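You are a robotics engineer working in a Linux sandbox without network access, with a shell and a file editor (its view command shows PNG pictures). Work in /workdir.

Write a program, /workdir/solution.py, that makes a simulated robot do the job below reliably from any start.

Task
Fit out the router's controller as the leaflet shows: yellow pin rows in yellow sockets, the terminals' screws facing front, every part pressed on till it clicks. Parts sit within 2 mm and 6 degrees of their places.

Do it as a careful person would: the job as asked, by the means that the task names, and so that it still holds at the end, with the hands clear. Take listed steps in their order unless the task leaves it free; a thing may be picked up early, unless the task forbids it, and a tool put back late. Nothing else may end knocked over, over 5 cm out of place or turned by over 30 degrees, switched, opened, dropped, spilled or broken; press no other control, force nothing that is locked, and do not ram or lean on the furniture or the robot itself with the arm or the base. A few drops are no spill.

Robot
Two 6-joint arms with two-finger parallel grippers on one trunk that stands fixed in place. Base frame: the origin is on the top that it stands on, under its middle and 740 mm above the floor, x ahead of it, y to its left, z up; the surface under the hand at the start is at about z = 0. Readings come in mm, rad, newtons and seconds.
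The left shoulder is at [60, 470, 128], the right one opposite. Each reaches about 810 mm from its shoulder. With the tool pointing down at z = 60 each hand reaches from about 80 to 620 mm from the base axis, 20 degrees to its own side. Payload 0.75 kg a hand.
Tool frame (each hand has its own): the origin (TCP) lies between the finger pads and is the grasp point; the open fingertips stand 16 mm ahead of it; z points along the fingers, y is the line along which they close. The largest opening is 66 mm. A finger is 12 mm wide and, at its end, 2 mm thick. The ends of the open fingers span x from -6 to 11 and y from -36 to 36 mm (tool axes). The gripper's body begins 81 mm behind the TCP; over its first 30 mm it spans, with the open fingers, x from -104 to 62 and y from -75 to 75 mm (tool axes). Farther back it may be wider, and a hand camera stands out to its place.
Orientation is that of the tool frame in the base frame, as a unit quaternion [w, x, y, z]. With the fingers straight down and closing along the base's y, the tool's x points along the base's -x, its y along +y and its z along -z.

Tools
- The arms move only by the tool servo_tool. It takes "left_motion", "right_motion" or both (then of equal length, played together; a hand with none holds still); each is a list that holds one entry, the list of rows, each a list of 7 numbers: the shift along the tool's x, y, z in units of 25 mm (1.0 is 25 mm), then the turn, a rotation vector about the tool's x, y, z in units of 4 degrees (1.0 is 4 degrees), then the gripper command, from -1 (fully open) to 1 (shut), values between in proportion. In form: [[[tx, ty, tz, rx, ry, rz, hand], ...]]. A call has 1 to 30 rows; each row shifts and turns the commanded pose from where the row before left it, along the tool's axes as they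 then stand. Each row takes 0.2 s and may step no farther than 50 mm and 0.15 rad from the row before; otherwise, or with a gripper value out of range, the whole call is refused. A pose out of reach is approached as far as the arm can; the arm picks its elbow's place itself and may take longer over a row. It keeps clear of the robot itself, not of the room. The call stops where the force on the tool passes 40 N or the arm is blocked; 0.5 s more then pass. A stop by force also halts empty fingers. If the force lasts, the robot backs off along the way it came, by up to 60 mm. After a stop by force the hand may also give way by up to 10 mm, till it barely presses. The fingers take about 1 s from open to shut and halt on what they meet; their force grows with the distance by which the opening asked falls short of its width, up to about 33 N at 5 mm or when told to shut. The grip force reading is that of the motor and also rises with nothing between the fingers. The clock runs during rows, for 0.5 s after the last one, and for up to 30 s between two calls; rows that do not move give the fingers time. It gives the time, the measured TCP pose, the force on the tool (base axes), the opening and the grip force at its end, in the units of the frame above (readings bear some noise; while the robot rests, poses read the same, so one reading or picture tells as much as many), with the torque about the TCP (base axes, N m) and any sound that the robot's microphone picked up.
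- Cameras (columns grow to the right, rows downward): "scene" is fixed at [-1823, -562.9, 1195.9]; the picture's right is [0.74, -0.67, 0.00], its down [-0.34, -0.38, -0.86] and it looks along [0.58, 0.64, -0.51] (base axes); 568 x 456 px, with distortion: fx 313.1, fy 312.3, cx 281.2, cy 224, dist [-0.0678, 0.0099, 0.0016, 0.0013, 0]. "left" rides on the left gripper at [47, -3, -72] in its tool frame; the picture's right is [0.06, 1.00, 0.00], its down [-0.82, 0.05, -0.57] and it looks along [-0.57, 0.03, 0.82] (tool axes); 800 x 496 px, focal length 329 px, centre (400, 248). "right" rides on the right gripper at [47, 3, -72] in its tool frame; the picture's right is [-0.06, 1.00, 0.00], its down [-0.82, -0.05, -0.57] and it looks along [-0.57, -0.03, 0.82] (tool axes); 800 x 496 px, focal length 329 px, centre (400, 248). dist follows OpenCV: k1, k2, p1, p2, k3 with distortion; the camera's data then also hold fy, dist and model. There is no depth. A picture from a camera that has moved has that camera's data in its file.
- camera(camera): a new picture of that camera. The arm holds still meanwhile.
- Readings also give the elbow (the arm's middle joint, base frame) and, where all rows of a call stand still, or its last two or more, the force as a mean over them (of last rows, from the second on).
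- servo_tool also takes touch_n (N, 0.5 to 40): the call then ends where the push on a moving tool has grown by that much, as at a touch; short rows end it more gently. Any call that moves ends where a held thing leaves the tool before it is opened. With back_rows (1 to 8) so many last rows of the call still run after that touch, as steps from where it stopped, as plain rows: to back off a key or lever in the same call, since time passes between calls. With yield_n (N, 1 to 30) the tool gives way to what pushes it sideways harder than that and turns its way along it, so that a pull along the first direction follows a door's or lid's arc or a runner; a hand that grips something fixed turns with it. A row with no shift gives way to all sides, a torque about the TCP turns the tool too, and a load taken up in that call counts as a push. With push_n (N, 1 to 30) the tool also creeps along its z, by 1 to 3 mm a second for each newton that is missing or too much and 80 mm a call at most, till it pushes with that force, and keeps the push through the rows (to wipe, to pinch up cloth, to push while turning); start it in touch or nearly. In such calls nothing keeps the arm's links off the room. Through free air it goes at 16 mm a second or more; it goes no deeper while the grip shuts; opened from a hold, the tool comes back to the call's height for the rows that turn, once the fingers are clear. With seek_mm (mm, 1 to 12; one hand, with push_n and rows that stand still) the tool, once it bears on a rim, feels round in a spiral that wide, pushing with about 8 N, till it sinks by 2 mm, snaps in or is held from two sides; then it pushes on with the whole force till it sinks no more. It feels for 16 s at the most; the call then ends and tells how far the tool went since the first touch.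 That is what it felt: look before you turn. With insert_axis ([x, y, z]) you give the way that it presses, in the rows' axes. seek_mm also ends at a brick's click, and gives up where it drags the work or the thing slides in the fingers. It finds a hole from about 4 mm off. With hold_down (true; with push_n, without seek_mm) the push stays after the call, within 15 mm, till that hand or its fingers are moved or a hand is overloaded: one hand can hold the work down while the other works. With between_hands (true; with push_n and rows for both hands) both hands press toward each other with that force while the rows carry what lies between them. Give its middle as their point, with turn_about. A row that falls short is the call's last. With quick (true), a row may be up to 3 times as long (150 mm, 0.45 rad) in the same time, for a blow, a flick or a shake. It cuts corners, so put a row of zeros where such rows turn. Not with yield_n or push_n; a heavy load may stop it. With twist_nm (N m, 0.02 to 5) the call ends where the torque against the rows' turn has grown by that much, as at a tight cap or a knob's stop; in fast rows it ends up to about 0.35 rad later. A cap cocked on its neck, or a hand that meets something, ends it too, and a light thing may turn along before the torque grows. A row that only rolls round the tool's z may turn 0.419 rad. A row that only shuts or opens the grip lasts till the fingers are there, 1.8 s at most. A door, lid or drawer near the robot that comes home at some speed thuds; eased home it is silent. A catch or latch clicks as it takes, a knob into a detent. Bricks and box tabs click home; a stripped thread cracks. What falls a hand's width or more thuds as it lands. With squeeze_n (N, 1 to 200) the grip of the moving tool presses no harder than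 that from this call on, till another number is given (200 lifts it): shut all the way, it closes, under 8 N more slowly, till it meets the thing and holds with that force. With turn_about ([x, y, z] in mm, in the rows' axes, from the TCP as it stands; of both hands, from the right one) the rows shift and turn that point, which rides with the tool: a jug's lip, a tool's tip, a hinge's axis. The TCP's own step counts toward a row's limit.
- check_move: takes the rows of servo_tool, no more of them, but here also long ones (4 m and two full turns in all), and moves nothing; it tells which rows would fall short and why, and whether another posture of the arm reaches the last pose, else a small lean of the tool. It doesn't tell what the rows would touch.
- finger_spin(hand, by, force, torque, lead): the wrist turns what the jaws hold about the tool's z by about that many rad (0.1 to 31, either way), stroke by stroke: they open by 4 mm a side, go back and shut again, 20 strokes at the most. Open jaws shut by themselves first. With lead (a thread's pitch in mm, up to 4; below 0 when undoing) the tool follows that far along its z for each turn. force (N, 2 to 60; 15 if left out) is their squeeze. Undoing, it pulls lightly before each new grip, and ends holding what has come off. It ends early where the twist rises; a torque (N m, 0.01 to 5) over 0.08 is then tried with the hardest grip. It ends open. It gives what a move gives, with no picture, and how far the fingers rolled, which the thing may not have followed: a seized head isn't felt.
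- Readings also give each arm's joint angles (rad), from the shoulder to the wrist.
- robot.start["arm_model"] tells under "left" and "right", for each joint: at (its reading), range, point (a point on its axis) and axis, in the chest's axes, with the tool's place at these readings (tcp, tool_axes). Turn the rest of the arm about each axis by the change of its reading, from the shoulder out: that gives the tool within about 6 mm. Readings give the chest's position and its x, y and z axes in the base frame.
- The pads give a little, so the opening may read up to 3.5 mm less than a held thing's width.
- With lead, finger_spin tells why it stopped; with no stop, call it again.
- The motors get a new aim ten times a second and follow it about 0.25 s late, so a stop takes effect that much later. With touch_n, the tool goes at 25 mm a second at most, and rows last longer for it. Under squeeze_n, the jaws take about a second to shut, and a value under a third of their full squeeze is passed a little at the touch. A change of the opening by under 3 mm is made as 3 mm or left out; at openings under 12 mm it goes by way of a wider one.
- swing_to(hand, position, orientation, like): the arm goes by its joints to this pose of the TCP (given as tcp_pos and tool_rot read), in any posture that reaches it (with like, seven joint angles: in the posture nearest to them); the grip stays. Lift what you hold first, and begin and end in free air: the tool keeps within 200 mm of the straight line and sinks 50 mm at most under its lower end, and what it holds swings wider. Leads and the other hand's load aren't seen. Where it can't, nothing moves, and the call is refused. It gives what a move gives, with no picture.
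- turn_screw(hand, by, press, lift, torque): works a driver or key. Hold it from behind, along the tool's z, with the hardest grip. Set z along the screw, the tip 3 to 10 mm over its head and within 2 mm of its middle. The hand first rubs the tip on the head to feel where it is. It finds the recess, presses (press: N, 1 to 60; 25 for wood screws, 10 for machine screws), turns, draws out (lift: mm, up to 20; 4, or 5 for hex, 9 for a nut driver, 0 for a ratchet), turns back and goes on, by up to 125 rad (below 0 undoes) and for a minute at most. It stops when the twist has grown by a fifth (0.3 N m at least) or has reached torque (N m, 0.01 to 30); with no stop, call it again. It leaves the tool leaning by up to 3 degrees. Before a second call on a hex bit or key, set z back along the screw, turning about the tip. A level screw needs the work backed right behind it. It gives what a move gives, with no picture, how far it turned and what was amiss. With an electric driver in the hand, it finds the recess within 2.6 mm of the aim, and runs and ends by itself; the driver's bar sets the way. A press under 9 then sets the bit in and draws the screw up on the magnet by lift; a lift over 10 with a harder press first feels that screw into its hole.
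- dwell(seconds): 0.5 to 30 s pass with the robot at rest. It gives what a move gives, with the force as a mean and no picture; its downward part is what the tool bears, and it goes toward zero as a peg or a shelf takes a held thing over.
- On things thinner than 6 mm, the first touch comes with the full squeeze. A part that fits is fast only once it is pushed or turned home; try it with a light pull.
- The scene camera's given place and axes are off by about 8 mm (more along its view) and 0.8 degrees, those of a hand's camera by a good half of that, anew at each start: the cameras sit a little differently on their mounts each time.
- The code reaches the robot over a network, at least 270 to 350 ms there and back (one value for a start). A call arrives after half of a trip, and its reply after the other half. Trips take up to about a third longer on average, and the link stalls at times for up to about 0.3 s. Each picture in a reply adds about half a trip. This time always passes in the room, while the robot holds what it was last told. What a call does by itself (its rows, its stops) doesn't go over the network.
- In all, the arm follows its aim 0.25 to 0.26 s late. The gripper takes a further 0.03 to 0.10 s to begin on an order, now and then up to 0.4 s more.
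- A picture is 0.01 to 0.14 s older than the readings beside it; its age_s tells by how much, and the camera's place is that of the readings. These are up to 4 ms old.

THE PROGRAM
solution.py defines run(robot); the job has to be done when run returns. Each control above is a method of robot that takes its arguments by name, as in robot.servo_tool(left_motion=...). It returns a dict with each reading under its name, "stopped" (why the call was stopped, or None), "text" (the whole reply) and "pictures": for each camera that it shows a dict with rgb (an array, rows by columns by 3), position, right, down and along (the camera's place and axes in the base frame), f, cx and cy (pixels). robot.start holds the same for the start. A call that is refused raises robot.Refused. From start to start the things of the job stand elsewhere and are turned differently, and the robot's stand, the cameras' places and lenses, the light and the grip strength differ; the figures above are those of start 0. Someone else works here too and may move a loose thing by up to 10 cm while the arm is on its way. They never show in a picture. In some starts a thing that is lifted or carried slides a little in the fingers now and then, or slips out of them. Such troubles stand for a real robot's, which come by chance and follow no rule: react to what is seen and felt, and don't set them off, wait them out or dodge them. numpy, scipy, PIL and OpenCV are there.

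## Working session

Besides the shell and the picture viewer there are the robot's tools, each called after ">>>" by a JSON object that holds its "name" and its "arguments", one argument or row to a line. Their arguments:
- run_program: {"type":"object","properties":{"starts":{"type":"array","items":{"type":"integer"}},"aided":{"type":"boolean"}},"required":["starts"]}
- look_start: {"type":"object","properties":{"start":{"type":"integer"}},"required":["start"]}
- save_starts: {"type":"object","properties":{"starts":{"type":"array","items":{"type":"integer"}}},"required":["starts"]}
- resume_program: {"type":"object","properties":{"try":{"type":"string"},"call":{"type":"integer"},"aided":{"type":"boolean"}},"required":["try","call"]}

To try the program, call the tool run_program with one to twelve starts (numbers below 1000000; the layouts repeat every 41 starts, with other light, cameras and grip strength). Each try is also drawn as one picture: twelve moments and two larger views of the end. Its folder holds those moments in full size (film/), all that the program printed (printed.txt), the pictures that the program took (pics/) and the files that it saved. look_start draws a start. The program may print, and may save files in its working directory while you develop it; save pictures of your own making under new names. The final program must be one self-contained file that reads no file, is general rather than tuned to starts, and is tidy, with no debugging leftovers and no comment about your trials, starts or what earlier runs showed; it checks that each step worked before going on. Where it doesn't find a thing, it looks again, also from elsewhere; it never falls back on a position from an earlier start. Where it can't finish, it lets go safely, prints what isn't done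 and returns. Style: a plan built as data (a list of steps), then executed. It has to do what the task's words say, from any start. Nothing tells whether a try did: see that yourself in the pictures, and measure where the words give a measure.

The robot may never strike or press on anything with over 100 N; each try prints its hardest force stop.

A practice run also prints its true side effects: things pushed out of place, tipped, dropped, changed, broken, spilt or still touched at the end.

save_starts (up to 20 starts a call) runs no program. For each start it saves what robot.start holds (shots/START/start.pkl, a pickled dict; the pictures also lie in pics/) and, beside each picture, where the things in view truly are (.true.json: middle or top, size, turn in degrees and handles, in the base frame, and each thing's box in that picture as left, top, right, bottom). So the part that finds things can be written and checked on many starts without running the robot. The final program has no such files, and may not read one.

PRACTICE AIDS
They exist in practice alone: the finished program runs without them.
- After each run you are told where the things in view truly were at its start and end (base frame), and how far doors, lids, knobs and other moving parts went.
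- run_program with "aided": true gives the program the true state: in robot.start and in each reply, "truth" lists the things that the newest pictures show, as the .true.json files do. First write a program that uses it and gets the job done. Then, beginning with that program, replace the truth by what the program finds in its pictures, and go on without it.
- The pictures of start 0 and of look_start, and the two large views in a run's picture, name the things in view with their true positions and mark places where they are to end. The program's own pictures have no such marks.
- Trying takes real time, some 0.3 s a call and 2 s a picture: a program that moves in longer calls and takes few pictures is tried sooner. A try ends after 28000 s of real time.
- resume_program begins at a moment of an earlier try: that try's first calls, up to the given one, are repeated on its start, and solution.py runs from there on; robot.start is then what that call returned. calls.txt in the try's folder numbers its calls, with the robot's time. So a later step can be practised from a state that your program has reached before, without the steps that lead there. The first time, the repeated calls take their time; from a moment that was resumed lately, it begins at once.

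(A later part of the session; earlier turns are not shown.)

```bash
cd /workdir/dev/src; cat c_vision.py e_find.py f_search.py g_calibration.py
```

```text
# ---------------------------------------------------------------- pictures (turned upright, fingers at the top)

FOCAL, CENTRE, WIDTH, HEIGHT = 329.2, np.array([399.5, 247.5]), 800, 496


def project(points):
    return points[..., :2] / np.maximum(points[..., 2:], 1e-3) * FOCAL + CENTRE


def sight_lines(pixels):
    return np.concatenate([(pixels - CENTRE) / FOCAL, np.ones(pixels.shape[:-1] + (1,))], -1)


def in_frame(pixels, border=6):
    return (np.abs(pixels - CENTRE) < CENTRE - border).all(-1)


def sample(image, pixels, how=cv2.INTER_LINEAR):
    grid = pixels.astype(np.float32)
    return cv2.remap(image, grid[..., 0], grid[..., 1], how, borderMode=cv2.BORDER_REPLICATE)


def camera_pose(picture):
    axes = np.array([-np.asarray(picture['right']), -np.asarray(picture['down']), picture['along']]).T
    return pose(square_up(axes), picture['position'])


def table_grey(images):
    """The table's colour as this camera shows it."""
    pixels = np.concatenate([image[300::4, ::4].reshape(-1, 3) for image in images]).astype(np.float32)
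    plain = pixels[(pixels.min(1) > 70) & (pixels.max(1) < 185) & (np.ptp(pixels, axis=1) < .2 * pixels.max(1))]
    return np.median(plain, 0)


def spread(mm, deg):
    """Covariance of a pose from its standard deviations along and about the axes."""
    return np.diag(np.r_[np.ones(3) * mm, np.radians(np.ones(3) * deg)] ** 2)


def nudge(T, x, about):
    """T shifted by x[:3] and turned by x[3:] about a point, all in the outer frame."""
    R = rot(x[3:])
    return pose(R, about + x[:3] - R @ about) @ T


def offset(T, origin, point):
    """The nudge that takes the pose origin to T, about a point of the thing."""
    return np.r_[apply(T, point) - apply(origin, point), rotvec(T[:3, :3] @ origin[:3, :3].T)]


def visible_edges(shape, T, camera, blockers, clear=1.8):
    """The shape's edge points that a camera can see, with the materials on their two sides."""
    V = inv(camera) @ T
    back = inv(V)
    eye = back[:3, 3]
    P, tangent, owner = shape.outline(eye)
    C = apply(V, P)
    at = project(C)
    run = project(apply(V, P + .1 * tangent)) - at
    ok = (C[:, 2] > 20) & in_frame(at) & (norm(run) * C[:, 2] / FOCAL > .025)
    ok[ok] = shape.cast(eye, sight_lines(at[ok]) @ back[:3, :3].T)[0] > C[ok, 2] - .4
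    ok[ok] = ~blockers.hide(camera[:3, 3], apply(T, P[ok]))
    P, at, owner, normal = P[ok], at[ok], owner[ok], unit(run[ok])[:, ::-1] * [-1, 1]
    probes = at + np.array([-clear, -.3, .3, clear])[:, None, None] * normal
    depth, piece, face = (a.reshape(4, -1) for a in shape.cast(eye, sight_lines(probes.reshape(-1, 2)) @ back[:3, :3].T))
    depth, material = np.minimum(depth, 1e5), shape.material[piece]
    same = (material[1:] == material[:-1]) & ((piece[1:] < 0) | (
        (face[1:] == face[:-1]) & (np.abs(np.diff(depth, axis=0)) < [[8], [1.5], [8]])))
    ok = same[0] & ~same[1] & same[2] & (piece[1:3] == owner).any(0) & (material[1:3] != MATERIAL['pins']).all(0)
    return P[ok], at[ok], normal[ok], material[1:3, ok], owner[ok]


def find_edges(image, at, normal, sides, reach):
    """Look along each normal for the step between the two materials: where it is, and how sure that is."""
    offsets = np.arange(-reach - 2, reach + 2.01, .5)
    line = at[:, None] + offsets[:, None] * normal[:, None]
    along = (normal[:, ::-1] * [1, -1])[:, None]
    profile = sum(sample(image, line + k * along, cv2.INTER_CUBIC) for k in (-1, 0, 1)) / 3
    slope = norm(profile[:, 2:] - profile[:, :-2])
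    a, b, c = slope[:, 1:-3], slope[:, 2:-2], slope[:, 3:-1]
    index = colour_index(profile)
    belief = 1
    for own, other, colours in ((sides[0], sides[1], index[:, :-6]), (sides[1], sides[0], index[:, 6:])):
        belief = belief * np.where(own[:, None] >= 0, .1 + .9 * SUITS[own[:, None], colours],
                                   1 - .6 * SUITS[other[:, None], colours])
    score = ((b > a) & (b >= c)) * np.sqrt(np.minimum(b, 30)) * belief * np.exp(-(offsets[3:-3] / reach) ** 2)
    best = np.arange(len(at)), score.argmax(1)
    a, b, c = a[best], b[best], c[best]
    found = offsets[3:-3][best[1]] + np.clip(.25 * (a - c) / np.minimum(a - 2 * b + c, -1e-6), -.5, .5)
    return at + found[:, None] * normal, np.clip((b - 3) / 9, 0, 1) * belief[best] ** .4 * (score[best] > 0)


def edge_gradient(points, normal, camera):
    """How far each edge point moves along its normal in the picture as it moves in space."""
    C = apply(inv(camera), points)
    return np.c_[normal, -(normal * C[:, :2]).sum(1) / C[:, 2]] * (FOCAL / C[:, 2:]) @ camera[:3, :3].T


def fit(shape, T, covariance, image, camera, blockers, reaches=(5, 4, 3, 2, 2), start=None):
    """Lay the shape's edges on the picture's, given a prior pose: new pose, covariance and share of edges met."""
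    prior, stiffness, quality = T, np.linalg.inv(covariance), 0.
    T = T if start is None else start
    H, view = stiffness, inv(camera)
    for reach in reaches:
        P, at, normal, sides, _ = visible_edges(shape, T, camera, blockers)
        if len(P) < 12:
            return prior, covariance, 0.
        target, sure = find_edges(image, at, normal, sides, reach)
        for _ in range(3):
            W, middle = apply(T, P), apply(T, shape.middle)
            miss = ((target - project(apply(view, W))) * normal).sum(1)
            g = edge_gradient(W, normal, camera)
            J = np.c_[g, np.cross(W - middle, g)]
            weight = sure / (1 + (miss / (.25 * reach)) ** 2) * 3 / reach
            H = stiffness + J.T @ (J * weight[:, None])
            T = nudge(T, np.linalg.solve(H, J.T @ (weight * miss) - stiffness @ offset(T, prior, shape.middle)), middle)
        quality = float((np.minimum(2 * sure, 1) * (np.abs(miss) < .8)).sum() / (len(P) + 5))
    return T, np.linalg.inv(H), quality


def fit_fingers(image, mount, opening):
    """Where the camera sits on the hand, from the outline of the fingers: pose, covariance and share of edges met."""
    grey = image.mean(2)
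    dark = cv2.morphologyEx((grey < 72).astype(np.uint8), cv2.MORPH_OPEN, np.ones((3, 3), np.uint8))
    _, labels, stats, _ = cv2.connectedComponentsWithStats(dark)
    rows, columns = np.nonzero((stats[labels, cv2.CC_STAT_AREA] > 8000) & (dark > 0))
    corners = finger_corners(opening, back=-14.)
    tips, lines = corners[:, 7], []
    for tip in tips:
        side = np.sign(project(apply(inv(mount), tip))[0] - CENTRE[0])
        own = (columns - CENTRE[0]) * side > 0
        if not own.any():
            return mount, spread(6, .5), 0.
        i = np.argmax(np.where(own, rows - .35 * side * columns, -1e9))
        lines.append(unit(mount[:3, :3] @ sight_lines(np.array([columns[i], rows[i]], float))))
    across = [EYE - np.outer(d, d) for d in lines]
    prior, stiffness = mount, np.linalg.inv(spread(8, .5))
    mount = pose(mount, np.linalg.solve(sum(across), sum(A @ tip for A, tip in zip(across, tips))))
    share = np.linspace(.12, .88, 16)[:, None]
    edges = [(c[i], c[j], c.mean(0)) for c in corners for i, j in ((4, 0), (4, 6), (7, 3))]
    P = np.concatenate([a + share * (b - a) for a, b, _ in edges])
    ahead, inside = (np.repeat(x, len(share), 0) for x in ([b - a for a, b, _ in edges], [m for _, _, m in edges]))
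    sides = np.tile([[MATERIAL['black']], [-1]], len(P))
    for reach in (10, 7, 4, 3, 2, 2):
        at, view = project(apply(inv(mount), P)), inv(mount)
        normal = unit(project(apply(view, P + .01 * ahead)) - at)[:, ::-1] * [-1, 1]
        normal *= np.sign((normal * (at - project(apply(view, inside)))).sum(1))[:, None]
        target, sure = find_edges(image, at, normal, sides, reach)
        for _ in range(3):
            miss = ((target - project(apply(inv(mount), P))) * normal).sum(1)
            g = -edge_gradient(P, normal, mount)
            J = np.c_[g, np.cross(P - mount[:3, 3], g)]
            weight = sure / (1 + (miss / (.25 * reach)) ** 2)
            H = stiffness + J.T @ (J * weight[:, None])
            x = np.linalg.solve(H, J.T @ (weight * miss) - stiffness @ offset(mount, prior, np.zeros(3)))
            mount = nudge(mount, x, mount[:3, 3])
    return mount, np.linalg.inv(H), float(np.mean((sure > .3) & (np.abs(miss) < 1)))


# ---------------------------------------------------------------- finding things in a picture

class Shot:
    """A picture from one hand's camera, with that arm's joint readings."""

    def __init__(self, side, q, opening, rgb):
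        self.side, self.q, self.opening, self.rgb = side, q, opening, rgb
        self.image = self.index = self.tool = self.camera = self.bodies = self.hidden = None

    def develop(self, grey):
        self.image = cv2.GaussianBlur(self.rgb.astype(np.float32) * (128 / grey).astype(np.float32), (0, 0), .6)
        self.index = colour_index(self.image)

    def place(self, tool, mount, others=NOTHING):
        """Set where the picture was taken from, and which bodies besides the fingers stand in the view."""
        self.tool, self.camera = tool, tool @ mount
        self.bodies = np.concatenate([apply(tool, finger_outline(self.opening)), others])
        self.hidden = self.covered(self.bodies, 1).astype(np.uint8)

    def fit(self, shape, T, covariance, reaches, others=NOTHING, start=None):
        return fit(shape, T, covariance, self.image, self.camera, Solids(np.concatenate([self.bodies, others])),
                   reaches, start)

    def pixels(self, points):
        return project(apply(inv(self.camera), points))

    def ground(self, pixels, height):
        """Where the sight lines through these pixels meet a level plane."""
        rays = sight_lines(np.asarray(pixels, float)) @ self.camera[:3, :3].T
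        return self.camera[:3, 3] + rays * (height - self.camera[2, 3]) / np.minimum(rays[..., 2:], -.05)

    def covered(self, corners, grow=0):
        """Mask of the pixels that these bodies cover."""
        mask = np.zeros((HEIGHT, WIDTH), np.uint8)
        for body in apply(inv(self.camera), np.reshape(corners, (-1, 8, 3))):
            front, behind = body[body[:, 2] > 3], body[body[:, 2] <= 3]
            if len(front):
                cuts = [a + (b - a) * (a[2] - 3) / (a[2] - b[2]) for a in front for b in behind]
                outline = np.clip(project(np.array([*front, *cuts])), -2e4, 2e4).round().astype(np.int32)
                cv2.fillConvexPoly(mask, cv2.convexHull(outline), 1)
        return cv2.dilate(mask, np.ones((2 * grow + 1, 2 * grow + 1), np.uint8)) > 0


def find_plate(shots, suits, size, height, turns, near=-100., far=700.):
    """The best place for a level rectangle of one colour: its pose on the table, and how well it matches."""
    pitch, corner = 4., np.array([-100., -600.])
    grid = np.stack(np.meshgrid(np.arange(200), np.arange(300), indexing='ij'), -1) * pitch + corner
    total, count = 0, 0
    for shot in shots:
        points = apply(inv(shot.camera), np.dstack([grid, np.full(grid.shape[:2], height)]))
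        at = project(points)
        seen = in_frame(at) & (points[..., 2] > 20) & (sample(shot.hidden, at, cv2.INTER_NEAREST) == 0)
        total, count = total + (2 * sample(cv2.blur(suits[shot.index], (3, 3)), at) - 1) * seen, count + seen
    plan = (total / np.maximum(count, 1)).astype(np.float32)
    reach = int(norm(np.array(size)) / 2 / pitch) + 6
    cells = np.stack(np.meshgrid(*[np.arange(-reach, reach + 1)] * 2, indexing='ij'), -1) * pitch
    best = (-1., None)
    for turn in turns:
        outside = (np.abs(cells @ rz(turn)[:2, :2]) - np.array(size) / 2).max(2)
        inner, ring = outside < 0, (outside > 0) & (outside < 20)
        score = cv2.filter2D(plan, -1, (inner * 1. - ring) / (inner.sum() + ring.sum()), borderType=cv2.BORDER_CONSTANT)
        score[(grid[..., 0] < near) | (grid[..., 0] > far)] = -.5
        cell = np.unravel_index(score.argmax(), score.shape)
        if score[cell] > best[0]:
            best = (float(score[cell]), pose(rz(turn), (*grid[cell], 0)))
    return best[::-1]


def sweep(shape, shot, centre, turns, span, cells, keep):
    """Try the shape's colours in each of the given turns around a point: the best few distinct poses."""
    eye = shot.camera[:3, 3]
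    far, z = norm(centre - eye), unit(centre - eye)
    x = unit(np.cross(shot.camera[:3, 1], z))
    axes = np.array([x, np.cross(z, x), z])
    pitch = shape.radius / cells
    extra = int(span / pitch) + 1

    def rays(n):
        g = np.arange(-n, n + 1) * pitch / far
        return np.dstack([*np.meshgrid(g, g), np.ones((2 * n + 1, 2 * n + 1))]) @ axes

    at = shot.pixels(eye + far * cv2.resize(rays(cells + extra), None, fx=2, fy=2))
    index, materials = colour_index(sample(shot.image, at)), np.unique(shape.material[:-1])
    seen = in_frame(at, 0) & (sample(shot.hidden, at, cv2.INTER_NEAREST) == 0)
    maps = np.array([cv2.resize(MERIT[m][index] * seen, None, fx=.5, fy=.5, interpolation=cv2.INTER_AREA)
                     for m in materials])
    windows = np.lib.stride_tricks.sliding_window_view(maps, (2 * cells + 1,) * 2, axis=(1, 2))
    windows = windows.transpose(1, 2, 0, 3, 4).reshape((2 * extra + 1) ** 2, -1)
    lines = rays(cells).reshape(-1, 3)
    labels = np.array([shape.material[shape.cast(shape.middle - far * z @ R, lines @ R)[1]] for R in turns])
    scores = (labels[:, None] == materials[:, None]).reshape(len(turns), -1).astype(np.float32) @ windows.T
    found = []
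    for i in np.argsort(-scores.max(1)):
        if len(found) < keep and all(np.trace(turns[i].T @ T[:3, :3]) < 2.9 for T in found):
            down, across = np.array(divmod(scores[i].argmax(), 2 * extra + 1)) - extra
            found.append(pose(turns[i], centre + (across * axes[0] + down * axes[1]) * pitch - turns[i] @ shape.middle))
    return found


def painted(shape, T, shot, pixels):
    """The material that the shape shows at these pixels, -1 beside it."""
    view = inv(T) @ shot.camera
    return shape.material[shape.cast(view[:3, 3], sight_lines(pixels) @ view[:3, :3].T)[1]]


def patch(shape, T, shot):
    """Pixels around the shape, the colour of each (-1 where it is out of sight) and the area that each stands for."""
    at = np.clip(shot.pixels(apply(T, shape.points)), -400, 1200)
    low, high = at.min(0).astype(int), at.max(0).astype(int) + 2
    stride = 1 + int((high - low).max() / 110)
    pixels = np.mgrid[low[0]:high[0]:stride, low[1]:high[1]:stride].reshape(2, -1).T
    u, v = np.clip(pixels, 0, [WIDTH - 1, HEIGHT - 1]).T
    return pixels, np.where(in_frame(pixels, 0) & (shot.hidden[v, u] == 0), shot.index[v, u], -1), stride ** 2


def agreement(shape, T, shot):
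    """How well the picture's colours bear the pose out, the area in view (pixels), and its share of the whole."""
    pixels, colours, area = patch(shape, T, shot)
    material = painted(shape, T, shot, pixels)
    on = (material >= 0) & (colours >= 0)
    return MERIT[material[on], colours[on]].sum() * area, on.sum() * area, on.sum() / max((material >= 0).sum(), 1)


def resting_turns(sides, yaw_step):
    """Orientations with a face (sides 1), an edge (2) or a corner (3) downward."""
    turns = []
    for down in np.array(list(np.ndindex(3, 3, 3))) - 1.:
        if np.abs(down).sum() in sides:
            across = unit(np.cross(down, [.3, .5, .81]))
            lying = np.array([across, np.cross(across, unit(down)), -unit(down)])
            turns += [rz(a) @ lying for a in range(0, 360, yaw_step)]
    return np.array(turns)


FLAT, LEANING = resting_turns((1,), 10), resting_turns((2, 3), 15)
STANDING = np.array([rz(a) for a in range(0, 360, 5)])
NEARBY = np.array([rot(np.radians(7) * (np.array(d) - 2)) for d in np.ndindex(5, 5, 5)])


def lean(T):
    """The smallest turn that would lay one of the thing's faces level."""
    axis = T[:3, np.abs(T[2, :3]).argmax()]
    swing = np.cross(axis * np.sign(axis[2]), UP)
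    return unit(swing) * np.arcsin(min(norm(swing), 1))


class Sighting:
    """A part's pose fitted to one picture, and how well the picture bears it out."""

    def __init__(self, kind, shot, T, covariance, start=None, others=NOTHING):
        shape = kind.shape
        self.distance = norm(apply(T, shape.middle) - shot.camera[:3, 3])
        first = int(np.clip(shape.radius * FOCAL / self.distance / 11, 4, 14))
        self.T, self.covariance, edges = shot.fit(shape, T, covariance, (*range(first, 2, -2), 3, 2, 2, 2), others, start)
        merit, area, self.share = agreement(shape, self.T, shot)
        self.score = merit * (1 + .8 * edges)
        self.trust = edges * np.clip(merit / (area + 20) / kind.vivid, 0, 1) * min(.4 + .75 * self.share, 1)


# ---------------------------------------------------------------- calibration

def weight_torques(side, q):
    """What the arm's own weight loads each joint with (N m)."""
    tool, points, axes = chain(side, q)
    s, e, w = points[[0, 2, 3]]
    masses = np.array([.8, .8, .67])[:, None]
    centres = np.array([s + .68 * (e - s), e + .58 * (w - e), w + 70 * tool[:3, 2] - 15 * tool[:3, 0]])
    beyond = np.arange(6)[:, None] <= [1, 3, 5]
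    moments = np.cross(centres - points[:, None], -9.81e-3 * masses * UP)
    return np.einsum('jmk,jk,jm->j', moments, axes, beyond)


class Calibration:
    """Where the hands truly are for given readings, fitted to all sightings of things that lie still on the table.

    Each arm has six joint offsets, six joint sags and a small shift and turn of the hand on the wrist.
    """
    USUAL = np.r_[np.zeros(9), .025, .025, np.zeros(7)]
    SPREAD = np.r_[[.035] * 6, 1e-4, .004, .004, .015, .015, .015, [.6] * 3, [.004] * 3]

    def __init__(self):
        self.terms = {side: self.USUAL.copy() for side in SHOULDER}
        self.marks, self.sightings = {}, []

    def true_joints(self, side, q):
        return q + self.terms[side][:6] + self.terms[side][6:12] * weight_torques(side, q)

    def tool(self, side, q):
        return forward(side, self.true_joints(side, q)) @ step(self.terms[side][12:])

    def joints(self, side, T):
        """The readings at which the tool truly has this pose, or None."""
        q = inverse(side, T @ inv(step(self.terms[side][12:])))
        if q is None:
            return None
        reading = q
        for _ in range(2):
            reading = reading + q - self.true_joints(side, reading)
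        return reading

    def mark(self, name):
        x, y, turn = self.marks[name]
        return pose(about_z(turn), (x, y, 0))

    def note(self, name, shape, shot, T, covariance):
        self.marks.setdefault(name, np.r_[T[:2, 3], np.arctan2(T[1, 0], T[0, 0])])
        self.sightings.append((name, shape.middle, shot.side, shot.q, weight_torques(shot.side, shot.q),
                               inv(shot.tool) @ T, np.linalg.inv(4 * covariance + spread(.4, .08))))

    def solve(self, rounds=2):
        names = list(self.marks)
        arms = {side: slice(18 * i, 18 * i + 18) for i, side in enumerate(self.terms)}
        marks = {name: slice(36 + 3 * i, 39 + 3 * i) for i, name in enumerate(names)}
        firm = np.r_[self.SPREAD ** -2, self.SPREAD ** -2, np.full(3 * len(names), 1e-4)]
        for _ in range(rounds):
            H = np.diag(firm)
            b = firm * np.concatenate([self.USUAL - x for x in self.terms.values()] + [np.zeros(3 * len(names))])
            for name, middle, side, q, load, relative, weight in self.sightings:
                terms = self.terms[side]
                tool, points, axes = chain(side, q + terms[:6] + terms[6:12] * load)
                seen, R = tool @ step(terms[12:]) @ relative, tool[:3, :3].T
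                miss, at = offset(seen, self.mark(name), middle), apply(seen, middle)
                by_joint = np.c_[np.cross(axes, at - points), axes]
                J = np.zeros((len(b), 6))
                J[arms[side]] = np.r_[by_joint, by_joint * load[:, None], np.c_[R, 0 * R],
                                      np.c_[np.cross(R, at - tool[:3, 3]), R]]
                J[marks[name]] = -np.eye(6)[[0, 1, 5]]
                weighted = J @ weight / (1 + np.sqrt(miss @ weight @ miss) / 4)
                H, b = H + weighted @ J.T, b - weighted @ miss
            change = np.linalg.solve(H, b)
            for side in arms:
                self.terms[side] += change[arms[side]]
            for name in marks:
                self.marks[name] += change[marks[name]]
```

```bash
cd /workdir/dev/src; cat h_scene.py i_arm.py
```

```text
# ---------------------------------------------------------------- what lies on the table

PLATES = {'board': (BOARD, 'board', (124, 190), 10, range(-12, 13, 4)),
          'mat': (MAT, 'mat', (170, 190), 10, range(-12, 13, 4)),
          'cover': (KINDS['cover'].shape, 'cream', (88, 196), 3, range(0, 180, 5))}
BOARD_HULL = np.concatenate([BOARD.corners[:-20], [block(*slab(12.2, 24.4, 10, 18.6, y)) + [-50, 0, 0] for y in (68, 24, -20, -66)]])
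LEAFLET_HULL = np.array([[[x, y, z] for z, xs in ((0, (0, 193)), (266, (134, 140))) for x in xs for y in (-211, 211)]], float)


class Part:
    def __init__(self, kind, sighting):
        self.kind, self.seat, self.facing = kind, None, 0.
        self.T = self.covariance = self.distance = self.trust = None
        self.update(sighting)

    def update(self, sighting):
        self.T, self.covariance, self.distance = sighting.T, sighting.covariance, sighting.distance
        self.trust = sighting.trust

    def face(self, shot):
        """Weigh up on which side a terminal's screws show, and turn its pose round if they are on the other."""
        shape, turned = self.kind.shape, self.T @ pose(rz(180))
        pixels, colours, area = patch(shape, self.T, shot)
        bare = SUITS[MATERIAL[self.kind.colours[0]], colours]
        for sign, T in ((1, self.T), (-1, turned)):
            screws = (painted(shape, T, shot, pixels) == MATERIAL['screw']) & (colours >= 0)
            self.facing += sign * area * (.7 - bare[screws]).sum() / 20
        if self.facing < 0:
            self.T, self.facing = turned, -self.facing

    @property
    def centre(self):
        return apply(self.T, self.kind.shape.middle)

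    @property
    def hull(self):
        return apply(self.T, self.kind.hull)


class Scene:
    """The fixtures and the parts, as the pictures have shown them."""

    def __init__(self):
        self.calibration = Calibration()
        self.mounts, self.greys, self.parts = {}, {}, []
        self.leaflet = None

    def fixture(self, name):
        return self.calibration.mark(name) if name in self.calibration.marks else None

    def obstacles(self, *without):
        bodies = [apply(T, hull) for T, hull in ((self.fixture('board'), BOARD_HULL), (self.fixture('mat'), MAT.corners),
                                                 (self.leaflet, LEAFLET_HULL)) if T is not None]
        return np.concatenate([NOTHING] + bodies + [part.hull for part in self.parts if part not in without])

    def ground(self, point):
        for name, half in (('board', (62, 95)), ('mat', (85, 95))):
            T = self.fixture(name)
            if T is not None and (np.abs(apply(inv(T), point)[:2]) < half).all():
                return 10.
        return 0.

    def place(self, shot, others=NOTHING):
        shot.place(self.calibration.tool(shot.side, shot.q), self.mounts[shot.side], others)

    def sight(self, name, shot, T, covariance, reaches):
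        """Fit a flat thing to a picture and, if it is borne out, let it improve the calibration."""
        shape = PLATES[name][0]
        others = np.concatenate([NOTHING] + [part.hull for part in self.parts if part.kind.shape is not shape])
        fits = [shot.fit(shape, T @ pose(rz(a)), covariance, reaches, others) for a in ((0, 180) if name == 'cover' else (0,))]
        T, covariance, edges = max(fits, key=lambda found: found[2])
        if edges < .5 or np.trace(covariance[:3, :3]) > 2:
            return None
        self.calibration.note(name, shape, shot, T, covariance)
        return T

    def calibrate(self, shots):
        """Find board, mat and cover in the pictures and fit the arms' errors to them."""
        self.calibration.sightings.clear()
        for shot in shots:
            self.place(shot)
            for name, (_, colour, size, height, turns) in PLATES.items():
                T, score = find_plate([shot], SUITS[MATERIAL[colour]], size, height, turns)
                if score > (.55 if name == 'cover' else .3):
                    self.sight(name, shot, T, spread(15, 3), (12, 12, 9, 7, 5, 3, 2, 2))
        for _ in range(2):
            self.calibration.solve(6)
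            self.calibration.sightings.clear()
            for shot in shots:
                self.place(shot)
                for name in list(self.calibration.marks):
                    self.sight(name, shot, self.fixture(name), spread(8, 2), (9, 6, 4, 3, 2, 2))
        self.calibration.solve(4)
        for shot in shots:
            self.place(shot)

    def find_leaflet(self, shots):
        """The leaflet's foot looks like the wall's, so the best line at each distance is tried and the outline decides."""
        paper = np.maximum(SUITS[MATERIAL['cream']], 1 - GROUND)
        found = []
        for near in np.arange(self.fixture('board')[0, 3] + 70, 640, 45):
            T, score = find_plate(shots, paper, (36, 420), 0, range(-24, 25, 2), near, near + 45)
            T = T @ shift(-18) @ SHEET_LEAN
            for reach in (9, 6, 4):
                for shot in shots:
                    T = shot.fit(SHEET, T, spread([3, 3, .1], [.03, .03, .8]), (reach,))[0]
            edges = [shot.fit(SHEET, T, spread(4, 1), (8, 5, 3, 2))[2] for shot in shots]
            found.append((np.mean(np.sort(edges)[-3:]) + .3 * score, T @ inv(SHEET_LEAN)))
        self.leaflet = max(found, key=lambda pair: pair[0])[1]

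    def rest(self, kind, T, shot):
        """Slide a pose along the line of sight till the part lies on what is under it, and level it if it nearly is."""
        middle = kind.shape.middle
        if kind.stands or norm(lean(T)) < .25:
            T = nudge(T, np.r_[0, 0, 0, lean(T)], apply(T, middle))
        ray = apply(T, middle) - shot.camera[:3, 3]
        lowest = apply(T, kind.hull)[..., 2].min()
        raised, low = (shift(*(ray * (height - lowest) / min(ray[2], -20))) @ T for height in (10, 0))
        return raised if self.ground(apply(raised, middle)) else low

    def locate(self, kind, shot, centre, former=None, effort=1):
        """Search a picture for a part's pose near a point; with more effort, also around the runners-up."""
        shape, found = kind.shape, []

        def weigh(starts):
            for T in starts:
                seen = Sighting(kind, shot, self.rest(kind, T, shot), spread(3, 2 if kind.stands else 7), T)
                seen.score *= 1 - .15 * np.clip((np.degrees(norm(lean(seen.T))) - 12) / 8, 0, 1) - .04 * (seen.T[2, 2] < -.9)
                found.append(seen)
            return max(found, key=lambda seen: seen.score)

        starts = [] if former is None else [former]
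        if kind.stands:
            best = weigh(starts + sweep(shape, shot, centre, STANDING, 16, 24 if kind.name == 'cover' else 12, 5))
            return weigh([best.T, best.T @ pose(rz(180))])
        best = weigh(starts + sweep(shape, shot, centre, FLAT, 14, 12, 6) + sweep(shape, shot, centre, LEANING, 14, 12, 1 + 2 * effort))
        tried = []
        for _ in range(effort):
            fresh = [seen for seen in found if all(gap(seen.T, T)[1] > 12 for T in tried)]
            if not fresh or (tried and best.trust > .7):
                break
            tried.append(max(fresh, key=lambda seen: seen.score).T)
            best = weigh(sweep(shape, shot, apply(tried[-1], shape.middle), NEARBY @ tried[-1][:3, :3], 4, 17, 3))
        return best

    def spots(self, kind, shot, masked):
        """Where patches of a part's colours lie that nothing known accounts for."""
        mask = np.isin(LIKELIEST[shot.index], [MATERIAL[colour] for colour in kind.colours]) & ~masked
        count, labels = cv2.connectedComponents(cv2.dilate(mask.astype(np.uint8), np.ones((5, 5), np.uint8)))
        areas, us, vs = (np.bincount(labels[mask], weights, count) for weights in (None, columns, rows))
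        found = []
        for i in np.flatnonzero(areas > 12):
            pixel = np.array([us[i], vs[i]]) / areas[i]
            point = shot.ground(pixel, self.ground(shot.ground(pixel, 20)) + (14 if kind.stands else 9))
            far = norm(point - shot.camera[:3, 3])
            size = areas[i] * (far / FOCAL) ** 2
            if kind.area < size < 5 * kind.shape.radius ** 2 and -40 < point[0] < 660 and abs(point[1]) < 500 and far < 520:
                found.append(point)
        return found

    def board_mask(self, shot, kind):
        """The pixels where the board itself has a part's colours."""
        alike = {'black': list(COLOURS), 'green': ['teal'], 'red': ['orange']}.get(kind.colours[0], [])
        alike += ['gold', 'yellow', 'orange'] * bool({'yellow', 'orange'} & set(kind.colours)) + list(kind.colours)
        pieces = np.isin(BOARD.material[:-1], [MATERIAL[m] for m in alike])
        pieces &= (BOARD.half[:, 0] < 25) | (kind.colours[0] == 'black')
        return shot.covered(apply(self.fixture('board'), BOARD.corners[pieces]), 4)

    def loose(self, kind=None):
        return [part for part in self.parts if not part.seat and kind in (None, part.kind)]

    def notice(self, shot, least=.15):
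        """Add the parts that a picture shows for the first time, or better than before."""
        fixed = shot.covered(np.concatenate([apply(self.leaflet, LEAFLET_HULL), STAND]), 3) | (shot.hidden > 0)
        for kind in KINDS.values():
            known = [body for part in self.parts if part.trust > .65 or part.seat for body in part.hull]
            if sum(part.kind is kind and (part.trust > .65 or bool(part.seat)) for part in self.parts) >= COUNT[kind]:
                continue
            for point in self.spots(kind, shot, fixed | self.board_mask(shot, kind) | shot.covered(known, 4)):
                part = Part(kind, self.locate(kind, shot, point))
                rivals = [other for other in self.parts if norm(other.centre - part.centre) < 13 + 7 * (other.kind is kind)]
                if part.trust > max([least] + [2 if other.seat else other.trust for other in rivals]):
                    self.parts = [other for other in self.parts if other not in rivals] + [part]
        for kind in KINDS.values():
            ranked = sorted((part for part in self.parts if part.kind is kind), key=lambda part: -part.trust - bool(part.seat))
            spare = ranked[COUNT[kind] + any(part.trust < .6 for part in ranked[:COUNT[kind]]):]
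            self.parts = [part for part in self.parts if part not in spare]

    def follow(self, part, shot, covariance, span, others=NOTHING):
        """A fresh sighting of a part that is near where it was thought to be."""
        shape = part.kind.shape
        cells = 26 if part.kind.name == 'cover' else 17
        starts = [part.T] + sweep(shape, shot, part.centre, [part.T[:3, :3]], span, cells, 1)
        found = [Sighting(part.kind, shot, part.T, covariance, T, apply(T @ inv(part.T), others)) for T in starts]
        return max(found, key=lambda seen: seen.score)


# ---------------------------------------------------------------- the arms

SAG = np.array([0, 3.3, 2.2, 0, 0, 0]) * 1e-3
BAND = np.array([3.2, 18.5, 7.6, 3.3, 3.8, 4.4]) * 1e-3
SIGNS = {'left': np.array([-1, 1, 1, -1, 1, -1]), 'right': np.ones(6)}
WIDEST = 66.


class Trouble(Exception):
    """A step did not work out."""


def eased(rows):
    """Shares of a way that takes so many rows at full speed, starting and ending gently."""
    count = int(np.ceil(rows)) + 2
    speed = np.minimum(np.minimum(np.arange(1, count + 1) / 2, np.arange(count, 0, -1) ** 1.5 / 6), 1)
    return np.cumsum(speed) / speed.sum()


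class Arm:
    """One arm: its joint readings q, the aim that its motors were given, and the part that it holds.

    A joint at rest stays put while its aim is within BAND of q + LEAD, so moves lead by that much and then let up.
    """

    def __init__(self, robot, side, calibration):
        self.robot, self.side, self.calibration = robot, side, calibration
        self.q = self.opening = self.part = self.hold = self.held = None
        self.read(robot.start)
        self.aim, self.sure, self.width = self.q, False, WIDEST
        self.mount = inv(forward(side, self.q)) @ camera_pose(robot.start['pictures'][side])

    @property
    def tool(self):
        return self.calibration.tool(self.side, self.q)

    def bodies(self, q, opening=None):
        """Forearm, hand and load at these readings."""
        _, points, _ = chain(self.side, self.calibration.true_joints(self.side, q))
        hand = [hand_corners(round(opening or max(self.width, self.opening)))]
        if self.part:
            hand.append(apply(self.hold, self.part.kind.hull))
        return np.concatenate([beam(points[2], points[3], 42)[None], apply(self.calibration.tool(self.side, q), np.concatenate(hand))])

    def neutral(self, q):
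        return q - SAG * weight_torques(self.side, q)

    def read(self, reply):
        """The joint readings are rounded more coarsely than the tool's place, which therefore refines them."""
        q = np.delete(reply[self.side + '_joint angles'], 2) * SIGNS[self.side]
        tool, points, axes = chain(self.side, q)
        J = np.cross(axes, tool[:3, 3] - points)
        self.q = q + J @ np.linalg.solve(J.T @ J + 1e4 * EYE, reply[self.side + '_tcp_pos'] - tool[:3, 3])
        self.opening = reply[self.side + '_opening']

    def shoot(self):
        picture = self.robot.camera(camera=self.side)['pictures'][self.side]
        self.q = inverse(self.side, camera_pose(picture) @ inv(self.mount))
        return Shot(self.side, self.q, self.opening, picture['rgb'][::-1, ::-1])

    def settle(self):
        """In free air, make the motors' aim known again."""
        aim = self.neutral(self.q)
        T = forward(self.side, aim)
        self.read(self.robot.swing_to(hand=self.side, position=T[:3, 3].tolist(),
                                      orientation=np.roll(Rotation.from_matrix(T[:3, :3]).as_quat(), 1).tolist(),
                                      like=np.insert(aim * SIGNS[self.side], 2, 0).tolist()))
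        self.aim, self.sure = aim, True

    def send(self, aims, **options):
        rows, T = [], forward(self.side, self.aim)
        for aim in aims:
            goal = forward(self.side, aim)
            mm, deg = gap(T, goal)
            for left in range(int(max(mm / 49, deg / 8.4)) + 1, 0, -1):
                x = unstep(inv(T) @ goal) / left
                rows.append(np.r_[x[:3] / 25, np.degrees(x[3:]) / 4, 1 - 2 * self.width / WIDEST].tolist())
                T = T @ step(x)
        for first in range(0, len(rows), 30):
            reply = self.robot.servo_tool(**{self.side + '_motion': [rows[first:first + 30]]}, **options)
            self.read(reply)
            if reply['stopped'] or any('out of reach' in key for key in reply):
                self.aim, self.sure = self.neutral(self.q), False
                if not options:
                    raise Trouble(f'the {self.side} arm was held up')
                return reply
        self.aim = aims[-1]
        return reply

    def follow(self, way, relax=True):
        """Go through joint readings, one for each row."""
        aims, before, lead = [], self.q, self.aim - self.neutral(self.q)
        for q in way:
            moved = np.abs(q - before) > 5e-4
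            lead, before = np.where(moved, BAND * np.sign(q - before), lead), np.where(moved, q, before)
            aims.append(self.neutral(q) + lead)
        return self.send(aims + aims[-1:] + [self.neutral(way[-1])] * relax)

    def sweep(self, goal):
        """Go to these readings with all joints turning evenly."""
        poses = [forward(self.side, q) for q in np.linspace(self.q, goal, 9)]
        mm, deg = 8 * np.max([gap(a, b) for a, b in zip(poses, poses[1:])], 0)
        self.follow([self.q + t * (goal - self.q) for t in eased(max(mm / 44, deg / 7.8))])

    def slide(self, T, pace=12., relax=True):
        """Bring the tool to a pose in a straight line."""
        here = self.tool
        mm, deg = gap(here, T)
        way = [self.calibration.joints(self.side, blend(here, T, t)) for t in eased(max(mm / pace, deg / 6))]
        if any(q is None for q in way):
            raise Trouble(f'the {self.side} arm does not reach')
        self.follow(way, relax)

    def grip(self, width):
        self.width = float(np.clip(width, 0, WIDEST))
        return self.send([self.aim])
```

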